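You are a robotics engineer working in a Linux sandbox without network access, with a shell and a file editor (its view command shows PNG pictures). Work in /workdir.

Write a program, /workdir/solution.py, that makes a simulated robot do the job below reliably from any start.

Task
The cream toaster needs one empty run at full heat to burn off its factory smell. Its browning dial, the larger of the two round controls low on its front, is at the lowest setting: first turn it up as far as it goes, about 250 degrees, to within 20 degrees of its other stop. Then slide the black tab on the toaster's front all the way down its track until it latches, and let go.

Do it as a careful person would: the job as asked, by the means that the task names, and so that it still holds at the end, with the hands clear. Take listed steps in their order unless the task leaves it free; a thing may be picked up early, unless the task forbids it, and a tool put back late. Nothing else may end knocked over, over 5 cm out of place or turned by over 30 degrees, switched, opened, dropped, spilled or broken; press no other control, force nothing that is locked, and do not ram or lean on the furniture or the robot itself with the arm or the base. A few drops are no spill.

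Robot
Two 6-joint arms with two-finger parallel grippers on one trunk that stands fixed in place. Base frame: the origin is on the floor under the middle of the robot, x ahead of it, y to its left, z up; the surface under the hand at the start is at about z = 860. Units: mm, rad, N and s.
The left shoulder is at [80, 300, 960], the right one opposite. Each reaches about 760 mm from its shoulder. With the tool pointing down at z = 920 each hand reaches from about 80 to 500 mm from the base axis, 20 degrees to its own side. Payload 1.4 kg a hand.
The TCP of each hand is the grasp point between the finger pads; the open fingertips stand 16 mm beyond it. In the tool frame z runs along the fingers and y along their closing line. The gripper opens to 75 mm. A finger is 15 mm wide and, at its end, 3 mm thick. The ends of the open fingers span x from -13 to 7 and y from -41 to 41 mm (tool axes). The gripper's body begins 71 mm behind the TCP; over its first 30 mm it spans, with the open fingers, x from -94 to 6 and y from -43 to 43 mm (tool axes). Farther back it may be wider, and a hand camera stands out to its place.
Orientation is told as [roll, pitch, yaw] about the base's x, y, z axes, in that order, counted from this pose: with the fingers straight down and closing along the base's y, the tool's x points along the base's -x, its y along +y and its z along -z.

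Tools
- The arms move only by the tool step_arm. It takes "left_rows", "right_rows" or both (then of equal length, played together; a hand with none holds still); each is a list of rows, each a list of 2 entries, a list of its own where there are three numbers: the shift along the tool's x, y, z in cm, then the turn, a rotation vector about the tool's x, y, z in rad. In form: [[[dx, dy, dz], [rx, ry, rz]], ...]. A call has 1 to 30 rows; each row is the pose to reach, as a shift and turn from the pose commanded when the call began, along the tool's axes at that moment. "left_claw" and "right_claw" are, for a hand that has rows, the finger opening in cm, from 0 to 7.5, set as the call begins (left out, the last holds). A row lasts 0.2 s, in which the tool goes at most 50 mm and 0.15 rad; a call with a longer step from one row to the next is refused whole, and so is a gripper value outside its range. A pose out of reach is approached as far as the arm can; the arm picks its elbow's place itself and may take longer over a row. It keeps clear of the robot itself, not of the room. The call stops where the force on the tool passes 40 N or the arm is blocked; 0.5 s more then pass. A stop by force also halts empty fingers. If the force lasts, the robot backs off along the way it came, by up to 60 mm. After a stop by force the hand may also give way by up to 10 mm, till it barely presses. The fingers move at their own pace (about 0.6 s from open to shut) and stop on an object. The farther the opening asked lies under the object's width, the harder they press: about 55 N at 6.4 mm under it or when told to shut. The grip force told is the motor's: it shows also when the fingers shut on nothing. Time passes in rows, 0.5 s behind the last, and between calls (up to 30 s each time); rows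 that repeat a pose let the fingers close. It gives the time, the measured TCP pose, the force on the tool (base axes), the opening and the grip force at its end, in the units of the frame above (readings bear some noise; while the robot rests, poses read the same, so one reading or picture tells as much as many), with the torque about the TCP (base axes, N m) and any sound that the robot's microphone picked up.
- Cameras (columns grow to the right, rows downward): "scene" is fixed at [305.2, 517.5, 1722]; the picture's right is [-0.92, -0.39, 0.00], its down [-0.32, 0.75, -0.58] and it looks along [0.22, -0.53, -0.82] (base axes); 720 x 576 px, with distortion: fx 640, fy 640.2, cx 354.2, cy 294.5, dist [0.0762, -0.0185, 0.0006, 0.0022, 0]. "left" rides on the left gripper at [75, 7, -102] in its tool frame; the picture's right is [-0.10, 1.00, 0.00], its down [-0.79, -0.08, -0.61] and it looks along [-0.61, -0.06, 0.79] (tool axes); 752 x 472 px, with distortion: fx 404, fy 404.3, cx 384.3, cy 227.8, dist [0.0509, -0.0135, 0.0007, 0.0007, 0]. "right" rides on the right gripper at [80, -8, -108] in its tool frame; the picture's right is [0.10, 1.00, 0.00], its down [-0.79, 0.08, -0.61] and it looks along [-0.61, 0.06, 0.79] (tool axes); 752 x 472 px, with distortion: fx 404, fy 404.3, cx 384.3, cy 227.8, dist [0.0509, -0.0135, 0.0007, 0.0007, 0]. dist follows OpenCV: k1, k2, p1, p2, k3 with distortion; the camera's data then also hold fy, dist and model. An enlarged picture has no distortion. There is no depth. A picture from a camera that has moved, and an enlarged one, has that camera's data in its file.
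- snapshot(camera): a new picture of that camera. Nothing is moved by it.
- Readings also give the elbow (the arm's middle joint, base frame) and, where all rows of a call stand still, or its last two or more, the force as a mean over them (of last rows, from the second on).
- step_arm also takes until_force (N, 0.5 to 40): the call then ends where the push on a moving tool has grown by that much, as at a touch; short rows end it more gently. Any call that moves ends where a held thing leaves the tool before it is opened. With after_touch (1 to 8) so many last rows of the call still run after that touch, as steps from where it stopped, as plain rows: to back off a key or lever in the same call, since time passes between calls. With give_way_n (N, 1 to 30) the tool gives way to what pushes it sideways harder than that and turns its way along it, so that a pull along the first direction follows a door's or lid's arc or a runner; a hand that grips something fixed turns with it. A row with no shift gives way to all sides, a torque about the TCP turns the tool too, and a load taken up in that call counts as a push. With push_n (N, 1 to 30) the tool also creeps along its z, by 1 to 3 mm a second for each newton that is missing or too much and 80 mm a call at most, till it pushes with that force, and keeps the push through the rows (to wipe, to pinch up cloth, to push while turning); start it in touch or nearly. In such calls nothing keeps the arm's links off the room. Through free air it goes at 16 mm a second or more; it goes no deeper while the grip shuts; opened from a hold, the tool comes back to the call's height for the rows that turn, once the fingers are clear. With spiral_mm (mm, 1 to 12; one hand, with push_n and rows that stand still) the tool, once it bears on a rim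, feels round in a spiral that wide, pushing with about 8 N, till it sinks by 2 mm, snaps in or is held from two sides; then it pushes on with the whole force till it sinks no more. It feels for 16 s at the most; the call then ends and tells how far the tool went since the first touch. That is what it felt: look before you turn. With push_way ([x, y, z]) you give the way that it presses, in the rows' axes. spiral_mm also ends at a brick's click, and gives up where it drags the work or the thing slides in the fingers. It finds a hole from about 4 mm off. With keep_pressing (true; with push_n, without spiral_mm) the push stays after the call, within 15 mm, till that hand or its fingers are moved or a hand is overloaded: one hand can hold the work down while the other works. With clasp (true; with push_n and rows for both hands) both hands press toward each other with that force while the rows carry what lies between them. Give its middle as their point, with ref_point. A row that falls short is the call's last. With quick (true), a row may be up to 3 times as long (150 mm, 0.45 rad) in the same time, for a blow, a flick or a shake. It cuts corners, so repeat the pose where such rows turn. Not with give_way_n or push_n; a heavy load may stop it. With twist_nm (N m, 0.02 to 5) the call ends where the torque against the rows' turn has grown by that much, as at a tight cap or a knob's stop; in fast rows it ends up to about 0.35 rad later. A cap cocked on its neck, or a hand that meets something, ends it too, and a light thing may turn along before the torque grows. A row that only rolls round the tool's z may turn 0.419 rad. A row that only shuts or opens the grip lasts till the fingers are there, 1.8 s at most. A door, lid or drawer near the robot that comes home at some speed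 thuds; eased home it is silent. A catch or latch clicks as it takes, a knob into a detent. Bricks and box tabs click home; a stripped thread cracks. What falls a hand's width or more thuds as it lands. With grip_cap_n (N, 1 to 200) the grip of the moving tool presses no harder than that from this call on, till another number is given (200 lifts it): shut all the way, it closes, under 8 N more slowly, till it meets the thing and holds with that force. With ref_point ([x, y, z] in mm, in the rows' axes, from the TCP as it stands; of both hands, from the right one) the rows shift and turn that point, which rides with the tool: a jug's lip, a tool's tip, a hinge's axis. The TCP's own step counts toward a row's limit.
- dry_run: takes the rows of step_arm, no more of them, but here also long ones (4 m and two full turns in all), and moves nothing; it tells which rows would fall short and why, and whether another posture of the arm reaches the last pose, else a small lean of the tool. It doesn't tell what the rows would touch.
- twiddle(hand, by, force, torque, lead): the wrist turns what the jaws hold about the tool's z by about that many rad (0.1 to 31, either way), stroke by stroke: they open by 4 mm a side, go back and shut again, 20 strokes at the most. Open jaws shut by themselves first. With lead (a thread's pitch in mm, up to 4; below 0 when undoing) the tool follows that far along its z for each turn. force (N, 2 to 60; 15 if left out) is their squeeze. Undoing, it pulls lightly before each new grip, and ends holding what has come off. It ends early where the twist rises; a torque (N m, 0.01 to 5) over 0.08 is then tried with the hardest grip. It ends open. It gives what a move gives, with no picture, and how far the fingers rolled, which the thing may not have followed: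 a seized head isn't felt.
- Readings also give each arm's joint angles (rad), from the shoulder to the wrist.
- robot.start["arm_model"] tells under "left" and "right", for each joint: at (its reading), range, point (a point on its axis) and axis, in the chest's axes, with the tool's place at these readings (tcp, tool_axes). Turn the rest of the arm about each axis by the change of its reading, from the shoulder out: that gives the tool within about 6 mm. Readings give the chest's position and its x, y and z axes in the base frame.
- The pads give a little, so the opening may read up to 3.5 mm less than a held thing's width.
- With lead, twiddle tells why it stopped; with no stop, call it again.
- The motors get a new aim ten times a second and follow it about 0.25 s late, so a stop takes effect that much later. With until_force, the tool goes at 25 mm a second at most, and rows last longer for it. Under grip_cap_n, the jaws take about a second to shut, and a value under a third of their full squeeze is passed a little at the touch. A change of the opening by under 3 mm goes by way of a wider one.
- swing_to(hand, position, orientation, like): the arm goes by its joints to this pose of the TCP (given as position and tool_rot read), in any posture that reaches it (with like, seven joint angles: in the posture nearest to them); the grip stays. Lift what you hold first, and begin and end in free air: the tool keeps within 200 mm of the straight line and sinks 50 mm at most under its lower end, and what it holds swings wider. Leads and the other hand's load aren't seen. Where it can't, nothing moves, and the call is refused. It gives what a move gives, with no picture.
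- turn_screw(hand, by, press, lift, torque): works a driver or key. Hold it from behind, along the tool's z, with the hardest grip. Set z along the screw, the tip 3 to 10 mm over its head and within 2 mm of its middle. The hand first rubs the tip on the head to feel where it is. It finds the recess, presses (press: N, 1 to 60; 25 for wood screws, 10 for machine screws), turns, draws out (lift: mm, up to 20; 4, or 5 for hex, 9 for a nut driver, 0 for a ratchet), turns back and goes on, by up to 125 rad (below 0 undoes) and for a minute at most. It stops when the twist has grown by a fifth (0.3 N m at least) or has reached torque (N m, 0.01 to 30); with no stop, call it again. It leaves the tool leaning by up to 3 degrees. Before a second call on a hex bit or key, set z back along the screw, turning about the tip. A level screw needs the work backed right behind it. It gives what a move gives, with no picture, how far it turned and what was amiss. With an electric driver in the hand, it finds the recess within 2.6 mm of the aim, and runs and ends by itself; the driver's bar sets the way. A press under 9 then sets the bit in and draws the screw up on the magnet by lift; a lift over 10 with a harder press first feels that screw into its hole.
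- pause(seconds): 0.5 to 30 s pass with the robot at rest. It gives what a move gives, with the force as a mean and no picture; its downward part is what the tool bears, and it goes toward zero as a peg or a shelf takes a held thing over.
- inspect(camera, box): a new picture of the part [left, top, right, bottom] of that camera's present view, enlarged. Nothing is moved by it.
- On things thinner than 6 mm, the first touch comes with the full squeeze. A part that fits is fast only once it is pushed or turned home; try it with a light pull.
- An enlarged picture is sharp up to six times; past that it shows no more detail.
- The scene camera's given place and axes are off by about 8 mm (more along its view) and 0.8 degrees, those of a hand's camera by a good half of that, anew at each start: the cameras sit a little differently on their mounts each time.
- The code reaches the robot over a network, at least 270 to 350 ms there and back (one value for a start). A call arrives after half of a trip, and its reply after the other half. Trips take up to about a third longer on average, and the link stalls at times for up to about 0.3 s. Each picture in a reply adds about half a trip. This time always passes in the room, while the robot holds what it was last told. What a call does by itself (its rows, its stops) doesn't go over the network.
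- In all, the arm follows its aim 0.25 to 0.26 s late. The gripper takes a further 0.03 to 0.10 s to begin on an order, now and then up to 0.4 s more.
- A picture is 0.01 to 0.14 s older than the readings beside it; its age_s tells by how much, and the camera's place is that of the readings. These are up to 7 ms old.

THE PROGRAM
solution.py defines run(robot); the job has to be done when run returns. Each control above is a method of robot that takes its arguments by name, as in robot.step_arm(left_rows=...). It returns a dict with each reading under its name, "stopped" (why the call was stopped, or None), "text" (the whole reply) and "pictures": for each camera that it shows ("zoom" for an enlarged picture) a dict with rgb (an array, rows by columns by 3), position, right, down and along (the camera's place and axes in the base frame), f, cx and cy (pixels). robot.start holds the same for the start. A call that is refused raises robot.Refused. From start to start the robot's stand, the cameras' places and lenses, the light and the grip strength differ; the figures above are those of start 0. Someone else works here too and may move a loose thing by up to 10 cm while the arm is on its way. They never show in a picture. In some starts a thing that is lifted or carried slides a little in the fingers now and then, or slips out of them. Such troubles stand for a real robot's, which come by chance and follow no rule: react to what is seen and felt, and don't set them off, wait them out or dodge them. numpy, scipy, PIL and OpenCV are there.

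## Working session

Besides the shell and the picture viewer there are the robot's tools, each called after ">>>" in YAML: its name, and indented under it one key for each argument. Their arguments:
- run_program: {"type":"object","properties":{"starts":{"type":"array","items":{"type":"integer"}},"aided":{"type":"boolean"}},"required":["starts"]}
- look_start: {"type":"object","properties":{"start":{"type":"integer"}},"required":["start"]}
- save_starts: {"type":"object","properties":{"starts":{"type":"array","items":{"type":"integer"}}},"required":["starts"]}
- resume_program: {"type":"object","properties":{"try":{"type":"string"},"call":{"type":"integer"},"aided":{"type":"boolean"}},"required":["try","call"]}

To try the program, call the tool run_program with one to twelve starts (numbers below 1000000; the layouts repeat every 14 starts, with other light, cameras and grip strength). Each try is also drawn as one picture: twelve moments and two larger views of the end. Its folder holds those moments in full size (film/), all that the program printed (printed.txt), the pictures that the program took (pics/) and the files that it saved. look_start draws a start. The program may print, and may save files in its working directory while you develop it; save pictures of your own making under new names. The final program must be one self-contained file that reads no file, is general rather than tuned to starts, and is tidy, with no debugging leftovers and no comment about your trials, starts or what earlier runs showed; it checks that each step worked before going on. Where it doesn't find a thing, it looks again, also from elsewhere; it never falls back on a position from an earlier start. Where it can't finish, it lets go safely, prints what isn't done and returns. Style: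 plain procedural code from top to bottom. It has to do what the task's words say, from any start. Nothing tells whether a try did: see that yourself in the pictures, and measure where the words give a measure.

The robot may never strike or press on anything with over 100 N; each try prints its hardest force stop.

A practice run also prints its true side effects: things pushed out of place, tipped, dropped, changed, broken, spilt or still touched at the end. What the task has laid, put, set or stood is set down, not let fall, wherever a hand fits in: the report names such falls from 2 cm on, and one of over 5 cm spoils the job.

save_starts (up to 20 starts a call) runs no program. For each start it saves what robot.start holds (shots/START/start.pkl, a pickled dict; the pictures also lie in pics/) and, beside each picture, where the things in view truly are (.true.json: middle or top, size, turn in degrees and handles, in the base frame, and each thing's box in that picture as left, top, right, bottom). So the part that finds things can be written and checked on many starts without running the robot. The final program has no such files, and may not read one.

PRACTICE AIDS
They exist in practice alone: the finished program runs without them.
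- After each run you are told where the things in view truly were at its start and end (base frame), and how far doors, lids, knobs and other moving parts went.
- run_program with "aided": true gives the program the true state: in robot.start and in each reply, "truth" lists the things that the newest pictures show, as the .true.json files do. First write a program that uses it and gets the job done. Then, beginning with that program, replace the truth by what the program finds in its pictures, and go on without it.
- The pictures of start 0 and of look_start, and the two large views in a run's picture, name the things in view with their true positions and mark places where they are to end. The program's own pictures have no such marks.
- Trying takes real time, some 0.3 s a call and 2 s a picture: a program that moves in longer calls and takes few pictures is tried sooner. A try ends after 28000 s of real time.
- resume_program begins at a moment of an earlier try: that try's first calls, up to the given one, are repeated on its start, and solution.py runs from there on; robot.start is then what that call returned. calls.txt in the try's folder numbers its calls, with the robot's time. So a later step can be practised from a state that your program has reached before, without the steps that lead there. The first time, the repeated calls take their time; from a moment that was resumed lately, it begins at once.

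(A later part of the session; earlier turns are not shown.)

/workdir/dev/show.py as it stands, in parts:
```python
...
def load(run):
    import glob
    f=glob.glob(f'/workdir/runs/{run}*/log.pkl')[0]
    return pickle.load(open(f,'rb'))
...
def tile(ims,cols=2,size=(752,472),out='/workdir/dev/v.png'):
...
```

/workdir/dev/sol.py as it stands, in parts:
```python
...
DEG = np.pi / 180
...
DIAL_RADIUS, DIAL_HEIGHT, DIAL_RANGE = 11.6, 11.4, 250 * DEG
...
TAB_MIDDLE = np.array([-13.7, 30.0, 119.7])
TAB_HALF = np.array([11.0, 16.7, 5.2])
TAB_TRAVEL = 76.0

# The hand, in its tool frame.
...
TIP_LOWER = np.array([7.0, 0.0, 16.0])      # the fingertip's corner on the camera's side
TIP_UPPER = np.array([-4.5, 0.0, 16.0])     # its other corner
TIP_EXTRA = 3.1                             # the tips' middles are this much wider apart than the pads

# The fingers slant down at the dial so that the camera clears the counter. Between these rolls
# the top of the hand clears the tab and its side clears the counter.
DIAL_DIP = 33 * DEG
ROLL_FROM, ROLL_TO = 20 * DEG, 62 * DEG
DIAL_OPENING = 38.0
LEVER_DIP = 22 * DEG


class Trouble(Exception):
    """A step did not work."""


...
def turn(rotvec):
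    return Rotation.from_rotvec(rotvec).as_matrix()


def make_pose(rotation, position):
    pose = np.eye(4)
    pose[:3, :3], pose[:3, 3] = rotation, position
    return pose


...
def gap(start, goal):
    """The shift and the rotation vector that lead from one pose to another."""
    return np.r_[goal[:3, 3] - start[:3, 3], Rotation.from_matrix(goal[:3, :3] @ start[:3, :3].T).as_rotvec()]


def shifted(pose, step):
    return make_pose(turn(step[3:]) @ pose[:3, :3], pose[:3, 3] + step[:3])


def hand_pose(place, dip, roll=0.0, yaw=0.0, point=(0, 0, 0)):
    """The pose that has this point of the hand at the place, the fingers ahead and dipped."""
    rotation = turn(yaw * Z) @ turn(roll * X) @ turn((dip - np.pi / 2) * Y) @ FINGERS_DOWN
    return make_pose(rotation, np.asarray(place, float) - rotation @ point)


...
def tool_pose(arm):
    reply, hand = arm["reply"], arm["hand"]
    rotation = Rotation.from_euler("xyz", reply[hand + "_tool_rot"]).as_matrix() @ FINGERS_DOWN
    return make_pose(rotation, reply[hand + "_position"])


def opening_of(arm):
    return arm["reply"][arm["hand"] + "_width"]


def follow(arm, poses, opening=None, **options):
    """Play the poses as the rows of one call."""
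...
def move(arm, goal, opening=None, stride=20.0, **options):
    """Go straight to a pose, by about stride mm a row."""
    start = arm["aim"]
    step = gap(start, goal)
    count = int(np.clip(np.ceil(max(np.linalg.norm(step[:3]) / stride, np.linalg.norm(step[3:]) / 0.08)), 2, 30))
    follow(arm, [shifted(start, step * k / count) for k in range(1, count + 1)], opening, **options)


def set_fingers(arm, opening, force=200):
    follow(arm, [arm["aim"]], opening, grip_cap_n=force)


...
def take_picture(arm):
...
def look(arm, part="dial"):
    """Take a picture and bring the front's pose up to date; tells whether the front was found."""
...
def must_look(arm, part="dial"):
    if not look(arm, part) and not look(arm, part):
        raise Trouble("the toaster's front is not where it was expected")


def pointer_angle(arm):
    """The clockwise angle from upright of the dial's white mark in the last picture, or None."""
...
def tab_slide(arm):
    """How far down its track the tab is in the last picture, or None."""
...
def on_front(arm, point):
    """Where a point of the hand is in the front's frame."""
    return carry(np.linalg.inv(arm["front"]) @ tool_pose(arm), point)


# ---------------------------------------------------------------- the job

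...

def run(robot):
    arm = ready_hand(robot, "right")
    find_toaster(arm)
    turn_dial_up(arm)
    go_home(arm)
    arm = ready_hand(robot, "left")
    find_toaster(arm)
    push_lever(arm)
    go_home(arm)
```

>>> run_program:
  starts: [2]
  aided: true

```text
start 2: the program ran to its end; ended at 173 s after 127 calls; force stops 0; side effects: none; picture: runs/007_start2/film.png
truly, at the start (base frame, mm): toaster browning dial middle [672.0, 50.0, 898.0], turned to 0.0 degrees (shut 0.0, open 250.0); toaster lever middle [781.0, 80.0, 986.0], slid to -0.0 (shut 0.0, open 76.0); kitchen scale tare button middle [684.0, 290.0, 879.0], slid to -0.0 (shut 0.0, open 2.0); cutlery drawer middle [628.0, -389.0, 691.0], slid to 0.0 (shut 0.0, open 420.0); small plate middle [747.0, -300.0, 876.0], turned -160.0 degrees; small plate middle [748.0, -300.0, 870.0], turned 180.0 degrees; tea drawer middle [627.0, 80.0, 691.0], slid to 0.0 (shut 0.0, open 420.0); kitchen scale middle [770.0, 345.0, 869.0], turned -90.0 degrees
truly, at the end (base frame, mm): toaster browning dial middle [672.0, 50.0, 898.0], turned to 250.0 degrees (shut 0.0, open 250.0); toaster lever middle [781.0, 80.0, 911.0], slid to 75.4 (shut 0.0, open 76.0); kitchen scale tare button middle [684.0, 290.0, 879.0], slid to -0.0 (shut 0.0, open 2.0); toaster cancel button middle [675.0, 110.0, 898.0], slid to -0.0 (shut 0.0, open 2.0); small plate middle [747.0, -300.0, 876.0], turned -160.0 degrees; small plate middle [748.0, -300.0, 870.0], turned 180.0 degrees; cutlery drawer middle [628.0, -389.0, 691.0], slid to 0.0 (shut 0.0, open 420.0); kitchen scale middle [770.0, 345.0, 869.0], turned -90.0 degrees; tea drawer middle [627.0, 80.0, 691.0], slid to 0.0 (shut 0.0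, open 420.0)
truly, parts that move: toaster browning dial turns from 0 (shut) to 250 (open) degrees: 0 at the start, 0 to 250 on the way, 250 at the end; toaster lever slides from 0 (shut) to 76 (open) mm: -0 at the start, -0 to 76 on the way, 75.4 at the end; kitchen scale tare button slides from 0 (shut) to 2 (open) mm: -0 at the start, -0 to -0 on the way, -0 at the end; cutlery drawer slides from 0 (shut) to 420 (open) mm: 0 at the start, 0 to 0 on the way, 0 at the end; tea drawer slides from 0 (shut) to 420 (open) mm: 0 at the start, 0 to 0 on the way, 0 at the end; toaster cancel button slides from 0 (shut) to 2 (open) mm: -0 at the start, -0 to -0 on the way, -0 at the end; cup drawer slides from 0 (shut) to 420 (open) mm: 0 at the start, 0 to 0 on the way, 0 at the end
/96 0/0
   text 100.5 ['heard: click'] None
  t105 apex [-50.4  -3.6   2.2] dip 32.9 roll 20.2 yaw -0.4 cam -6 w 37.6 g 0 F [-5 -2 -1] ptr 250 true 250.0 -0.0 front [678.5  54.1 900.9] 50/53 30/30 0/0 72/74 0/0
The dial is at 250 degrees.
  t120 apex [-250.8  -19.1  118. ] dip 39.4 roll 1.4 yaw -2.3 cam 129 w 75.0 g 0 F [-3  5 -2] ptr 250 true 250.0 -0.0 front [672.9  51.3 874.4] 25/26 14/14 56/59 37/37 28/30
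  t123 apex [-109.3   26.1   40.6] dip 31.0 roll 1.9 yaw 1.4 cam 29 w 75.0 g 0 F [ 1 -2  0] ptr 249 true 250.0 -0.0 front [681.2  52.3 885. ] 40/41 22/22 85/88 58/58 22/28
  t126 apex [-67.4  37.  151.6] dip 22.8 roll 2.9 yaw 2.6 cam 118 w 39.4 g 0 F [ 3 -3 -1] ptr None true 250.0 -0.0 front [676.   44.1 890.2] 0/0 0/0 80/86 0/0 50/58
  t129 apex [-43.7  30.4 162.7] dip 21.8 roll 0.2 yaw 0.8 cam 127 w 1.9 g 0 F [-11   5  -4] ptr None true 250.0 -0.0 front [676.2  43.3 889.8] 0/0 0/0 58/69 0/0 62/69
  t131 apex [-21.6  29.7 152.3] dip 21.0 roll 0.5 yaw 0.6 cam 114 w 0.0 g 38 F [-5  2 -2] ptr None true 250.0 -0.0 front [675.1  45.4 890.8] 0/0 0/0 80/87 0/0 71/77
  t133 apex [ -6.4  27.2 145.6] dip 22.7 roll 0.2 yaw 0.1 cam 112 w 0.0 g 39 F [-9  3 -3] ptr None true 250.0 -0.0 front [676.9  46.2 891.6] 0/0 0/0 93/100 0/0 78/84
[ -8.1  28.4 121.3] [-2.9  2.4 -1.7] [11.9, -6.3, 2.3]
     lever 5.9
[-10.9  30.  114.3] [-4.   2.2 -4.5] [7.3, -5.1, 4.5]
     lever 12.8
[-11.5  29.5 108.9] [-4.6  2.4 -9. ] [-1.9, 2.0, -0.2]
     lever 16.7
[-11.5  30.3 104.8] [ -5.2   1.7 -14.6] [5.4, -2.6, 3.6]
     lever 21.4
[-12.   29.3 101.6] [ -5.3   2.  -21.3] [-6.0, 3.1, 0.0]
     lever 23.7
[-11.3  29.3  98.1] [ -6.1   2.2 -27.7] [-1.0, 0.8, 3.2]
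     lever 26.8
[-10.3  31.4  90.8] [ -7.7   0.7 -30.1] [-4.0, 2.5, 2.9]
     lever 34.1
[-11.1  29.8  83.2] [ -8.6   0.8 -32.4] [0.0, 0.7, 4.5]
     lever 41.5
[-10.9  29.3  76.4] [ -9.8   1.3 -35.5] [1.0, 0.4, 3.6]
     lever 48.5
[-10.3  28.8  71.7] [-11.6   2.1 -40.7] [-0.1, 0.9, 4.5]
     lever 52.8
[-13.1  31.5  49.2] [-10.2   1.4 -28.4] [3.3, -1.9, 3.3]
     lever 75.9
[-10.9  29.   48.5] [-11.6   1.9 -37.6] [-0.3, 0.4, 4.0]
     lever 75.9
[-8.7 26.7 47.8] [-14.9   4.5 -46.5] [-6.1, 4.1, 2.7]
     lever 76.0
[-7.9 27.2 47.7] [-19.    6.5 -56.1] [-3.2, 1.2, 4.6]
     lever 76.0
[-7.  27.2 47.2] [-24.    8.7 -65.1] [-5.2, 2.8, 5.5]
     lever 76.0
  t167 apex [-95.8  26.2  51.6] dip 30.5 roll 0.4 yaw -0.0 cam 39 w 75.0 g 0 F [ 5 -2  1] ptr 249 true 250.0 75.4 front [679.7  47.7 887.5] 43/44 24/24 77/94 62/62
slide 75.25
```

```bash
cd /workdir && cut -c1-230 runs/007_start2/printed.txt
```

```text
  t7 apex [-248.1  -84.3  107.4] dip 41.0 roll -2.2 yaw 2.4 cam 122 w 75.0 g 0 F [-4 -6 -3] ptr -1 true 0.0 -0.0 front [678.3  53.6 898. ] 26/26 14/14 56/59 36/36 17/20
  t11 apex [-99.9  28.6  59.2] dip 30.4 roll 0.5 yaw 0.2 cam 47 w 75.0 g 0 F [-9 -9 -2] ptr 1 true 0.0 -0.0 front [677.9  53.1 895.6] 43/46 24/24 94/97 63/63 45/52
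  t13 apex [-53.8   2.2  -6.3] dip 33.0 roll 17.9 yaw -1.9 cam -14 w 38.1 g 0 F [-1  0  1] ptr 1 true 0.0 -0.0 front [679.2  51.1 900.2] 50/52 29/29 0/0 67/69 0/0
The dial is at 1 degrees.
  t15 apex [-26.6   1.3   3.9] dip 32.1 roll 19.4 yaw -1.3 cam -6 w 38.1 g 0 F [-9 -5 -1] ptr 1 true 0.0 -0.0 front [679.5  51.6 900.4] 58/61 34/34 0/0 86/88 0/0
  t18 apex [-15.5   0.9   1.9] dip 32.3 roll 19.7 yaw -0.5 cam -8 w 38.1 g 0 F [-9 -4  0] ptr -1 true 0.0 -0.0 front [680.   51.6 901. ] 64/65 37/37 0/0 91/93 0/0
  t20 apex [-3.3  0.4  0.8] dip 33.0 roll 20.1 yaw 0.4 cam -8 w 38.1 g 0 F [-10  -6   0] ptr -1 true 0.0 -0.0 front [679.6  51.4 901.1] 59/71 40/40 0/0 97/100 0/0
   text 28.5 ['heard: click'] None
  t31 apex [-51.5  -2.2   1. ] dip 32.8 roll 20.4 yaw -0.3 cam -8 w 38.4 g 0 F [-5 -5 -1] ptr 49 true 50.6 -0.0 front [678.6  53.9 900.8] 51/53 29/29 0/0 69/71 0/0
The dial is at 49 degrees.
  t34 apex [-28.6   3.8   6.6] dip 32.2 roll 20.9 yaw 0.5 cam -4 w 38.4 g 0 F [-11  -7  -1] ptr 50 true 50.6 -0.0 front [679.5  51.4 899.3] 56/60 34/34 0/0 83/86 0/0
  t36 apex [-13.4   1.7  -0.5] dip 33.0 roll 20.6 yaw 0.7 cam -9 w 38.4 g 0 F [-12  -8   0] ptr 50 true 50.6 -0.0 front [679.7  50.9 900.8] 63/66 37/37 0/0 88/90 0/0
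  t38 apex [-2.6 -0.  -0. ] dip 33.3 roll 19.8 yaw 0.1 cam -8 w 38.4 g 0 F [-16  -9   0] ptr 50 true 50.6 -0.0 front [679.6  51.  901.4] 56/71 40/40 0/0 98/101 0/0
   text 45.7 ['heard: click'] None
  t50 apex [-50.3  -3.7   0.1] dip 33.2 roll 19.7 yaw -0.8 cam -8 w 38.2 g 0 F [-4 -4  0] ptr 100 true 100.7 -0.0 front [678.8  53.7 900.7] 50/53 30/30 0/0 70/73 0/0
The dial is at 100 degrees.
  t52 apex [-27.9   2.2   6. ] dip 32.3 roll 20.7 yaw 0.4 cam -4 w 38.2 g 0 F [-9 -5 -1] ptr 100 true 100.7 -0.0 front [679.9  51.6 900.7] 58/61 34/34 0/0 84/87 0/0
  t54 apex [-13.8   2.    0.7] dip 33.0 roll 20.1 yaw 0.2 cam -8 w 38.2 g 0 F [-15  -8  -2] ptr 100 true 100.7 -0.0 front [679.7  51.  900.6] 63/66 37/37 0/0 91/94 0/0
  t56 apex [-3.2 -0.5 -0.2] dip 33.1 roll 20.5 yaw 0.6 cam -9 w 38.2 g 0 F [-10  -5   0] ptr 100 true 100.7 -0.0 front [679.3  51.3 901.4] 57/71 40/40 0/0 96/100 0/0
   text 65.2 ['heard: click'] None
  t68 apex [-51.1  -3.5   1. ] dip 33.0 roll 19.9 yaw -0.7 cam -7 w 38.4 g 0 F [-10  -7  -2] ptr 150 true 150.7 -0.0 front [678.7  53.8 899.9] 51/53 30/30 0/0 70/72 0/0
The dial is at 150 degrees.
  t70 apex [-26.8   3.4   5. ] dip 32.2 roll 20.7 yaw 0.4 cam -5 w 38.4 g 0 F [-10  -6  -1] ptr 151 true 150.7 -0.0 front [679.8  51.7 900.2] 57/61 34/34 0/0 84/87 0/0
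  t72 apex [-15.9   1.9   0.7] dip 32.9 roll 20.4 yaw 0.6 cam -8 w 38.4 g 0 F [-14  -8  -1] ptr 151 true 150.7 -0.0 front [679.8  51.1 900.4] 62/65 36/36 0/0 90/92 0/0
  t75 apex [-3.3 -1.2  0.2] dip 33.2 roll 20.5 yaw 0.4 cam -8 w 38.4 g 0 F [-9 -5  0] ptr 151 true 150.7 -0.0 front [679.6  51.3 901.4] 60/71 40/40 0/0 96/100 0/0
   text 83.5 ['heard: click'] None
  t86 apex [-50.5  -3.2  -0. ] dip 33.3 roll 19.8 yaw -0.8 cam -8 w 38.2 g 0 F [-4 -5  0] ptr 201 true 200.6 -0.0 front [678.4  53.7 900.6] 51/53 30/30 0/0 70/72 0/0
The dial is at 201 degrees.
  t89 apex [-27.5   4.7   5.3] dip 32.1 roll 20.8 yaw 0.2 cam -6 w 38.2 g 0 F [-10  -5  -1] ptr 201 true 200.6 -0.0 front [679.9  51.2 900.4] 57/61 34/34 0/0 84/87 0/0
  t91 apex [-14.3   0.8   1.7] dip 32.9 roll 20.5 yaw 0.8 cam -7 w 38.2 g 0 F [-14  -8   0] ptr 201 true 200.6 -0.0 front [679.9  51.  900.5] 64/66 37/37 0/0 90/93 0/0
  t93 apex [-3.2 -1.6 -1.3] dip 33.4 roll 20.5 yaw 0.6 cam -9 w 38.2 g 0 F [-8 -5  0] ptr 201 true 200.6 -0.0 front [679.5  51.  901.6] 61/71 40/40 0/0 93/96 0/0
   text 100.5 ['heard: click'] None
  t105 apex [-50.4  -3.6   2.2] dip 32.9 roll 20.2 yaw -0.4 cam -6 w 37.6 g 0 F [-5 -2 -1] ptr 250 true 250.0 -0.0 front [678.5  54.1 900.9] 50/53 30/30 0/0 72/74 0/0
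The dial is at 250 degrees.
  t120 apex [-250.8  -19.1  118. ] dip 39.4 roll 1.4 yaw -2.3 cam 129 w 75.0 g 0 F [-3  5 -2] ptr 250 true 250.0 -0.0 front [672.9  51.3 874.4] 25/26 14/14 56/59 37/37 28/30
  t123 apex [-109.3   26.1   40.6] dip 31.0 roll 1.9 yaw 1.4 cam 29 w 75.0 g 0 F [ 1 -2  0] ptr 249 true 250.0 -0.0 front [681.2  52.3 885. ] 40/41 22/22 85/88 58/58 22/28
  t126 apex [-67.4  37.  151.6] dip 22.8 roll 2.9 yaw 2.6 cam 118 w 39.4 g 0 F [ 3 -3 -1] ptr None true 250.0 -0.0 front [676.   44.1 890.2] 0/0 0/0 80/86 0/0 50/58
  t129 apex [-43.7  30.4 162.7] dip 21.8 roll 0.2 yaw 0.8 cam 127 w 1.9 g 0 F [-11   5  -4] ptr None true 250.0 -0.0 front [676.2  43.3 889.8] 0/0 0/0 58/69 0/0 62/69
  t131 apex [-21.6  29.7 152.3] dip 21.0 roll 0.5 yaw 0.6 cam 114 w 0.0 g 38 F [-5  2 -2] ptr None true 250.0 -0.0 front [675.1  45.4 890.8] 0/0 0/0 80/87 0/0 71/77
  t133 apex [ -6.4  27.2 145.6] dip 22.7 roll 0.2 yaw 0.1 cam 112 w 0.0 g 39 F [-9  3 -3] ptr None true 250.0 -0.0 front [676.9  46.2 891.6] 0/0 0/0 93/100 0/0 78/84
[ -8.1  28.4 121.3] [-2.9  2.4 -1.7] [11.9, -6.3, 2.3]
     lever 5.9
[-10.9  30.  114.3] [-4.   2.2 -4.5] [7.3, -5.1, 4.5]
     lever 12.8
[-11.5  29.5 108.9] [-4.6  2.4 -9. ] [-1.9, 2.0, -0.2]
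     lever 16.7
[-11.5  30.3 104.8] [ -5.2   1.7 -14.6] [5.4, -2.6, 3.6]
     lever 21.4
[-12.   29.3 101.6] [ -5.3   2.  -21.3] [-6.0, 3.1, 0.0]
     lever 23.7
[-11.3  29.3  98.1] [ -6.1   2.2 -27.7] [-1.0, 0.8, 3.2]
     lever 26.8
[-10.3  31.4  90.8] [ -7.7   0.7 -30.1] [-4.0, 2.5, 2.9]
     lever 34.1
[-11.1  29.8  83.2] [ -8.6   0.8 -32.4] [0.0, 0.7, 4.5]
     lever 41.5
[-10.9  29.3  76.4] [ -9.8   1.3 -35.5] [1.0, 0.4, 3.6]
     lever 48.5
[-10.3  28.8  71.7] [-11.6   2.1 -40.7] [-0.1, 0.9, 4.5]
     lever 52.8
[-13.1  31.5  49.2] [-10.2   1.4 -28.4] [3.3, -1.9, 3.3]
     lever 75.9
[-10.9  29.   48.5] [-11.6   1.9 -37.6] [-0.3, 0.4, 4.0]
     lever 75.9
[-8.7 26.7 47.8] [-14.9   4.5 -46.5] [-6.1, 4.1, 2.7]
     lever 76.0
[-7.9 27.2 47.7] [-19.    6.5 -56.1] [-3.2, 1.2, 4.6]
     lever 76.0
[-7.  27.2 47.2] [-24.    8.7 -65.1] [-5.2, 2.8, 5.5]
     lever 76.0
  t167 apex [-95.8  26.2  51.6] dip 30.5 roll 0.4 yaw -0.0 cam 39 w 75.0 g 0 F [ 5 -2  1] ptr 249 true 250.0 75.4 front [679.7  47.7 887.5] 43/44 24/24 77/94 62/62
slide 75.25
```

View /workdir/runs/007_start2/film.png

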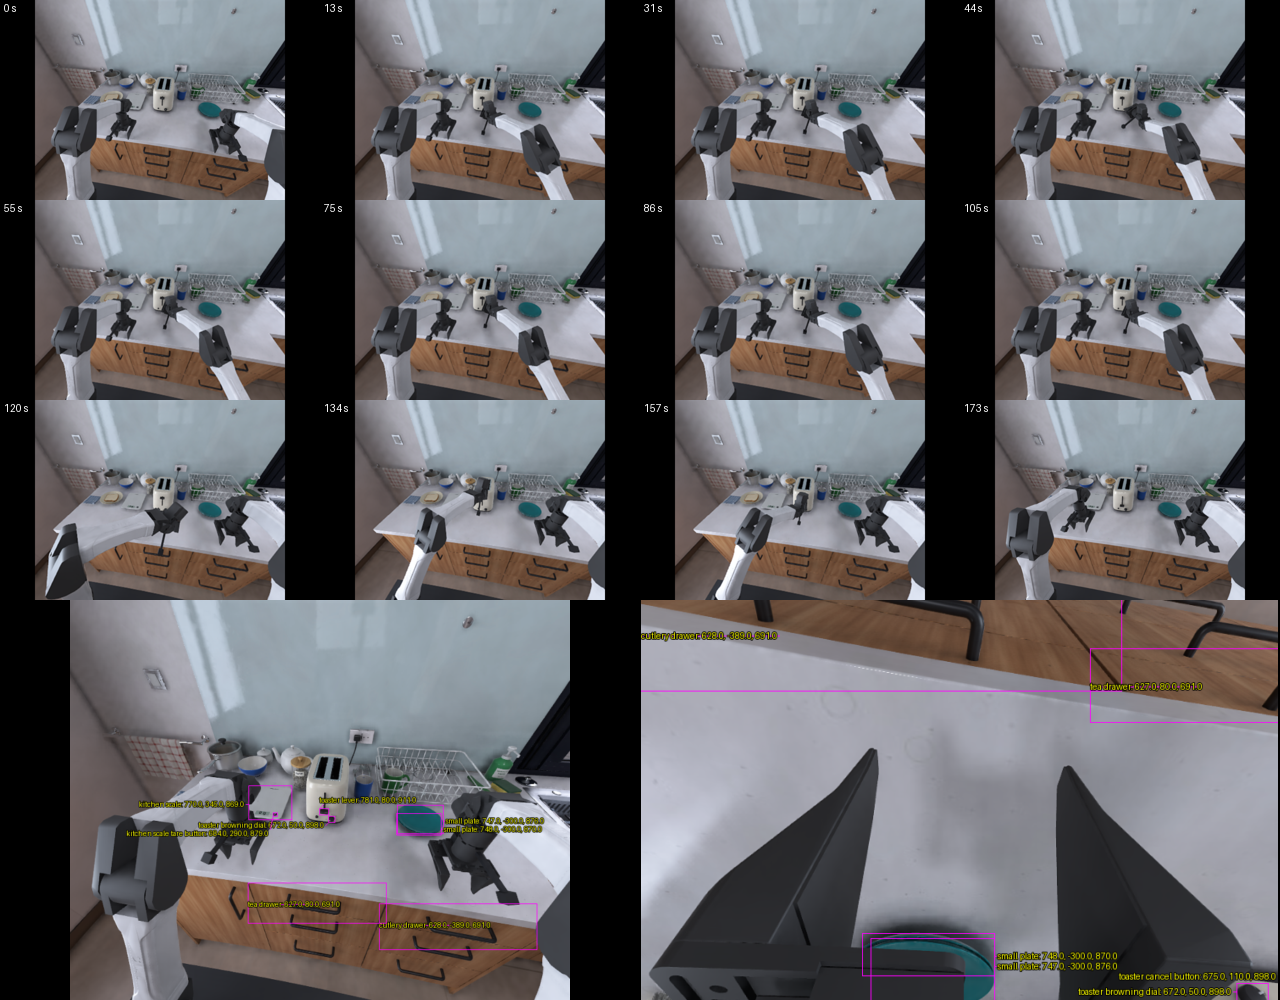

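```bash
cd /workdir/dev && python - <<'E'
from show import *
L=load('007_start2'); ims=[]
for n,k,r in L:
    if n in('step_arm','snapshot') and 'heard' in r['text']: print(n,r.get('clock'),[l for l in r['text'].split('\n') if 'heard' in l])
    if n=='snapshot' and not ims: print(r.keys(), r['text'][:300]); ims.append(0)
ims=[]
S=[k for n,k,r in L if n=='shot' or (n=='look' and r['clock']>130)]
for i in [1,3,8,11,12,17]:
    im=np.array(S[i]['picture']['rgb'])[::-1,::-1,::-1].copy(); ims.append(im)
tile(ims,cols=2)
E
```

```text
dict_keys(['stopped', 'text', 'taken', 'truth']) taken
step_arm 28.5 ['heard: click']
step_arm 45.7 ['heard: click']
step_arm 65.2 ['heard: click']
step_arm 83.5 ['heard: click']
step_arm 100.5 ['heard: click']
```

View /workdir/dev/v.png

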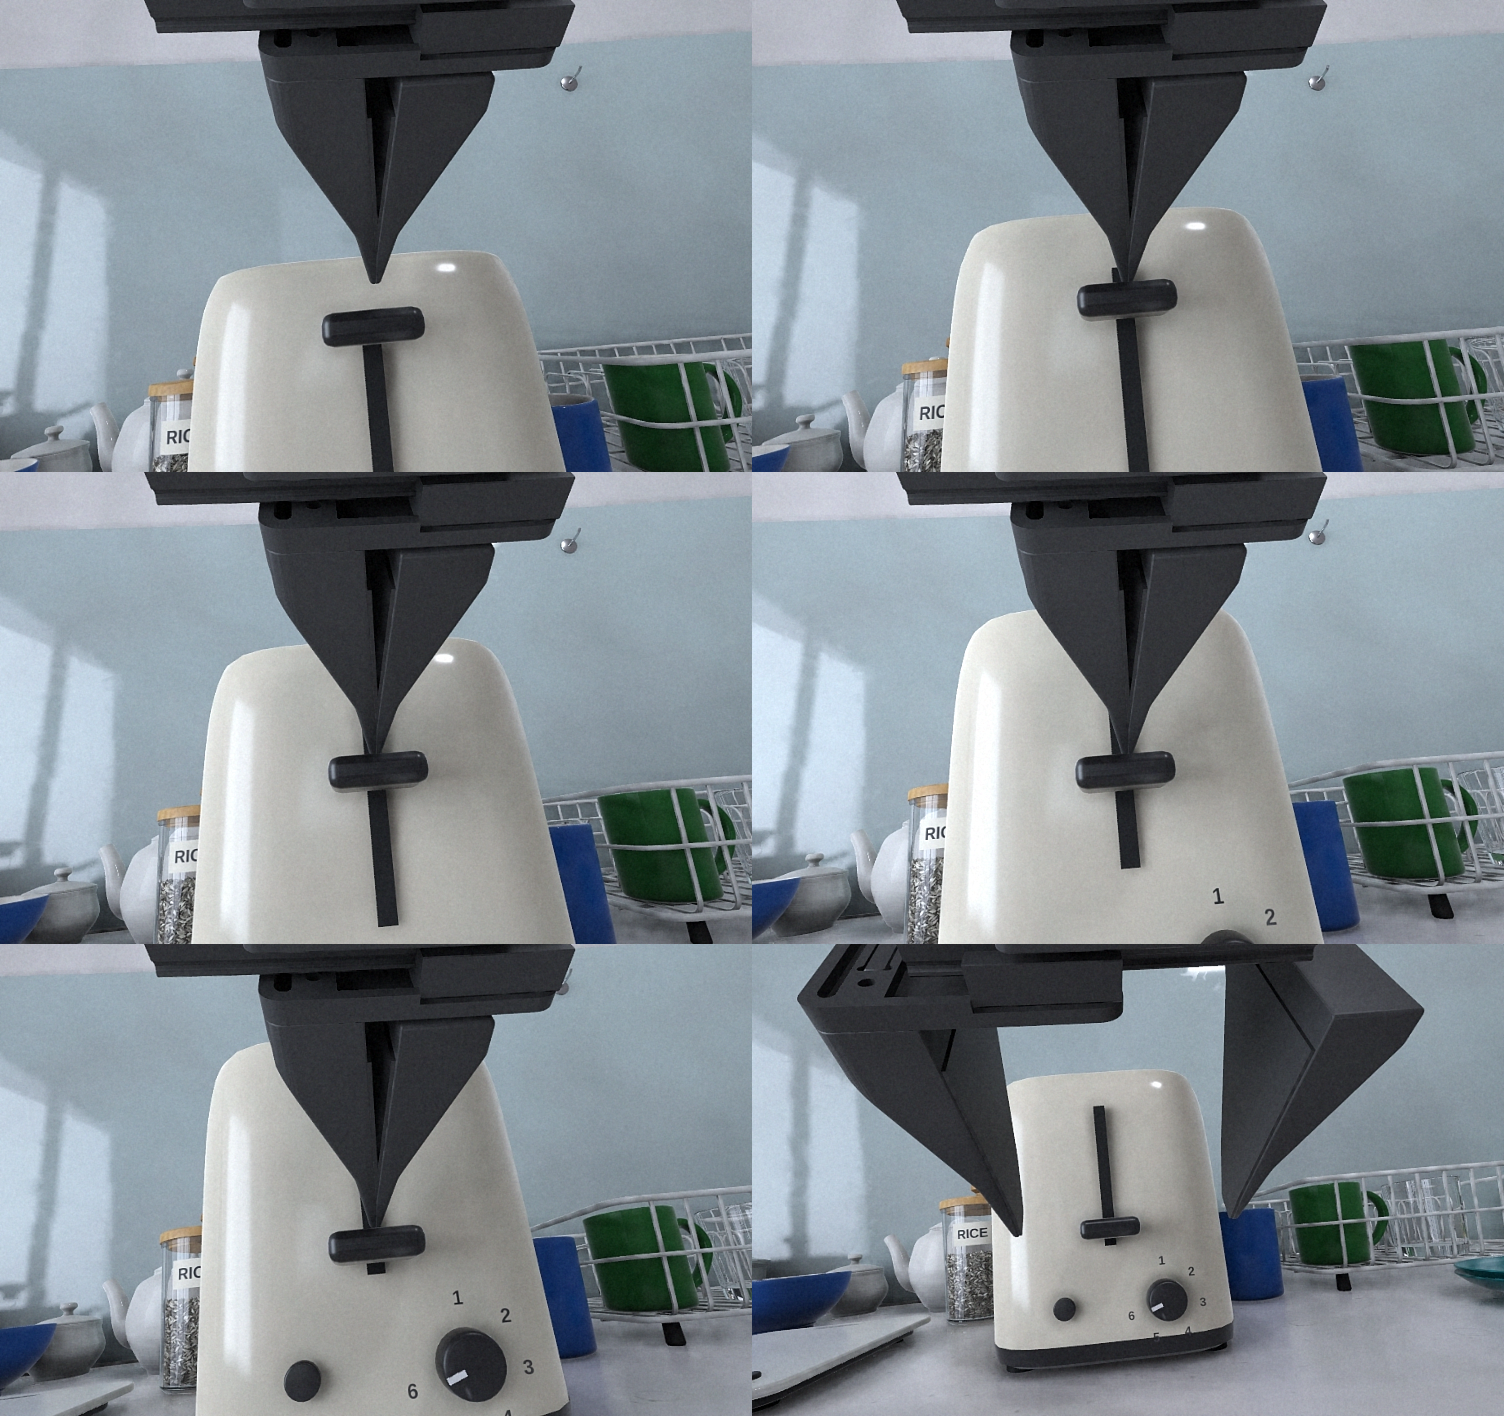

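```bash
cd /workdir/dev && python - <<'E'
s=open('sol.py').read()
a=s.index('# ---------------------------------------------------------------- the job')
s=s[:a]+'''# ---------------------------------------------------------------- going to the toaster and away

def place_camera(arm):
    """Hold the hand over the bare counter and place its camera by its fingertips."""
    x, y, z = arm["home"][:3, 3]
    for ahead, share, dip in [(20, 1.0, 78), (20, 0.6, 78), (40, 0.8, 88), (0, 0.4, 68)]:
        move(arm, hand_pose([x + ahead, share * y, z], dip * DEG), WIDE_OPEN)
        arm["eye"] = camera_on_hand(arm, take_picture(arm))
        if arm["eye"] is not None:
            return
    raise Trouble("the fingertips could not be made out")


def overview(arm, back=115, height=55):
    """A pose from which the whole of the toaster's front is in sight."""
    return arm["front"] @ hand_pose([-back, 25, height], 30 * DEG)


def find_toaster(arm):
    """Look along the counter till the toaster's front is seen, then look at it from near by."""
    x, y, z = arm["home"][:3, 3]
    for share, rise, dip, yaw in [(0.1, 50, 42, 0), (-0.3, 70, 42, 0), (0.6, 70, 42, 0),
                                  (0.1, 20, 36, -25), (0.1, 20, 36, 20), (-0.1, 120, 50, 0)]:
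        arm["front"] = None
        move(arm, hand_pose([x + 20, share * y, z + rise], dip * DEG, yaw=yaw * DEG), WIDE_OPEN)
        if look(arm):
            move(arm, overview(arm))
            if look(arm):
                return
    raise Trouble("the toaster was not found")


def back_off(arm, back, rise=0.0):
    """Draw the hand away from the toaster's front till the fingertips are so far back."""
    shift = arm["front"][:3, :3] @ [min(0.0, -back - on_front(arm, TIP_UPPER)[0]), 0, rise]
    move(arm, shifted(tool_pose(arm), np.r_[shift, 0, 0, 0]), stride=12.0)


def withdraw(arm):
    """Let go and take the hand back to its own side."""
    try:
        if arm["front"] is not None and on_front(arm, TIP_UPPER)[0] > -70:
            move(arm, tool_pose(arm), DIAL_OPENING)
            back_off(arm, 55)
            move(arm, overview(arm))
        move(arm, arm["home"], WIDE_OPEN, grip_cap_n=200)
    except (Trouble, arm["robot"].Refused) as trouble:
        print("The %s hand did not get all the way back: %s." % (arm["hand"], trouble))


# ---------------------------------------------------------------- the dial

def at_dial(arm, back, rise=0.0):
    """The pose with the fingertips on the dial's axis, so far back from the toaster's front."""
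    return arm["front"] @ hand_pose([-back, 0, rise], DIAL_DIP, ROLL_FROM, point=TIP_UPPER)


def read_dial(arm):
    """Go before the dial and tell its angle."""
    for back, rise in [(52, 12), (70, 25), (50, 6)]:
        move(arm, at_dial(arm, back, rise), DIAL_OPENING)
        angle = pointer_angle(arm) if look(arm) else None
        if angle is not None:
            print("The dial is at %.0f degrees." % (angle / DEG))
            return angle
    raise Trouble("the dial's mark could not be made out")


def grip_dial(arm, force):
    """From before the dial, put the fingertips beside it and shut them; tells whether they hold it."""
    move(arm, at_dial(arm, 26), stride=8.0)
    must_look(arm)
    for back in (14.0, 3.5, 3.0):
        move_on(arm, at_dial(arm, back))
        must_look(arm)
        depth, across, above = turn(-ROLL_FROM * X) @ on_front(arm, TIP_UPPER)
        if depth > -4.7 or abs(across) > 7:
            break
    if depth < -5.5 or abs(across) > 4.5 or abs(above) > 3.5:
        return False
    move(arm, tool_pose(arm), 0.0, grip_cap_n=force)
    set_fingers(arm, 0.0, force)
    return abs(opening_of(arm) - 2 * DIAL_RADIUS + 1) < 3.5


def turn_about_dial(arm, angle):
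    """Roll the hand clockwise about the dial's axis."""
    held = np.linalg.inv(arm["front"]) @ tool_pose(arm)
    angles = np.linspace(0, angle, int(np.ceil(angle / (4 * DEG))) + 1)[1:]
    follow(arm, [arm["front"] @ make_pose(turn(a * X), np.zeros(3)) @ held for a in angles])


def turn_dial_up(arm):
    """Turn the dial stroke by stroke till its mark is at the far stop; grip harder if it slips."""
    angle, force = read_dial(arm), 15
    for _ in range(12):
        if angle > DIAL_RANGE - 6 * DEG:
            break
        gripped = grip_dial(arm, force)
        if gripped:
            turn_about_dial(arm, min(ROLL_TO - ROLL_FROM, DIAL_RANGE - angle + 6 * DEG))
        set_fingers(arm, DIAL_OPENING)
        back_off(arm, 30)
        before, angle = angle, read_dial(arm)
        if gripped and angle < before + 5 * DEG:
            if angle > DIAL_RANGE - DIAL_SLACK:
                break
            force = min(force + 10, 45)
    if angle <= DIAL_RANGE - DIAL_SLACK:
        raise Trouble("the dial did not come to its stop")


# ---------------------------------------------------------------- the lever

def at_tab(arm, back, height):
    """The pose with the shut fingertips' lower corner before the track, so far back and so high."""
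    return arm["front"] @ hand_pose([-back, TAB_MIDDLE[1], height], LEVER_DIP, point=TIP_LOWER)


def read_tab(arm):
    """Go before the toaster and tell how far down its track the tab is."""
    for back, height in [(115, 55), (90, 70), (135, 45)]:
        move(arm, overview(arm, back, height), WIDE_OPEN)
        slide = tab_slide(arm) if look(arm) else None
        if slide is not None:
            print("The tab is %.0f mm down its track." % max(slide, 0))
            return slide
    raise Trouble("the tab could not be made out")


def reach_over_tab(arm):
    """Bring the shut fingertips to just over the middle of the tab."""
    top = TAB_TOP - arm["slide"]
    move(arm, at_tab(arm, 75, top + 25), 0.0)
    must_look(arm, "tab")
    move(arm, at_tab(arm, 45, top + 22), stride=8.0)
    must_look(arm, "tab")
    for back, rise in [(26, 18), (PUSH_BACK, 10)]:
        move_on(arm, at_tab(arm, back, top + rise))
        must_look(arm, "tab")
    depth, across, height = on_front(arm, TIP_LOWER)
    if abs(depth + PUSH_BACK) > 5 or abs(across - TAB_MIDDLE[1]) > 8 or height < top - 2:
        raise Trouble("the fingertips did not get over the tab")


def push_tab_down(arm):
    """Push down in short steps till the tab goes no farther, then lift the fingertips off it."""
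    bottom = TAB_TOP - TAB_TRAVEL
    height = on_front(arm, TIP_LOWER)[2]
    arm["slide"] = None
    for _ in range(30):
        move_on(arm, at_tab(arm, PUSH_BACK, height - 10))
        before, height = height, on_front(arm, TIP_LOWER)[2]
        has_landed = height < bottom + 10 and before - height < 2.5
        if has_landed or height < bottom - 12 or gap(arm["aim"], tool_pose(arm))[2] > PUSH_LEAD:
            break
    back_off(arm, 20, rise=20)
    back_off(arm, 60)


def latch_lever(arm):
    """Push the tab to the end of its track and see that it stays there once the hand is off it."""
    slide = read_tab(arm)
    for _ in range(2):
        if slide < TAB_TRAVEL - TAB_SLACK:
            arm["slide"] = slide
            reach_over_tab(arm)
            push_tab_down(arm)
            slide = read_tab(arm)
    if slide < TAB_TRAVEL - TAB_SLACK:
        raise Trouble("the tab did not stay down")


# ---------------------------------------------------------------- the job

def carry_out(robot, hand, step):
    """Do a step with one hand, afresh after any trouble, and withdraw; tells whether it is done."""
    arm = {"robot": robot, "hand": hand, "reply": robot.start, "eye": None, "front": None, "slide": 0.0}
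    arm["aim"] = tool_pose(arm)
    arm["home"] = shifted(arm["aim"], np.r_[0, 0, 80, 0, 0, 0])
    done = False
    for _ in range(3):
        try:
            move(arm, arm["home"], WIDE_OPEN)
            place_camera(arm)
            find_toaster(arm)
            step(arm)
            done = True
        except (Trouble, robot.Refused) as trouble:
            print("The %s hand had trouble: %s." % (hand, trouble))
        withdraw(arm)
        if done:
            break
    return done


def run(robot):
    if not carry_out(robot, "right", turn_dial_up):
        print("Not done: the dial is not turned up, and so the lever is left alone.")
    elif not carry_out(robot, "left", latch_lever):
        print("Not done: the dial is turned up, but the lever is not latched.")
    else:
        print("Done: the dial is at its highest setting and the lever is latched.")
'''
s=s.replace('''TAB_TRAVEL = 76.0
''','''TAB_TOP = TAB_MIDDLE[2] + TAB_HALF[2]
TAB_TRAVEL = 76.0
DIAL_SLACK, TAB_SLACK = 15 * DEG, 4.0       # this near their stops, they count as there
''')
s=s.replace('''TIP_EXTRA = 3.1                             # the tips' middles are this much wider apart than the pads
''','''TIP_EXTRA = 3.1                             # the tips' middles are this much wider apart than the pads
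WIDE_OPEN = 75.0
''')
s=s.replace('''DIAL_OPENING = 38.0
LEVER_DIP = 22 * DEG
''','''DIAL_OPENING = 38.0

# The shut fingertips push on top of the tab. The soft arm presses the harder the farther its
# command leads it, so a limit on that lead keeps the push light.
LEVER_DIP = 22 * DEG
PUSH_BACK, PUSH_LEAD = 12.0, 85.0
''')
open('sol.py','w').write(s)
w=open('wrap.py').read()
w=w.replace("def run(robot):","""_mo = move_on
def move_on(arm, goal):
    _mo(arm, goal)
    if arm['slide'] is None: print('     tip', np.round(on_front(arm, TIP_LOWER), 1), 'lead', np.round(gap(tool_pose(arm), arm['aim'])[:3], 1), arm['reply'][arm['hand'] + '_contact_force'])
_coh = camera_on_hand
def camera_on_hand(arm, picture):
    e = _coh(arm, picture); print('  eye', None if e is None else np.round(e[:3, 3], 1)); return e
def run(robot):""")
open('wrap.py','w').write(w)
E
cd ..; cat dev/sol.py dev/wrap.py > solution.py; python -m pyflakes dev/sol.py 2>&1 | head
```

```text
python3.13: No module named pyflakes
```

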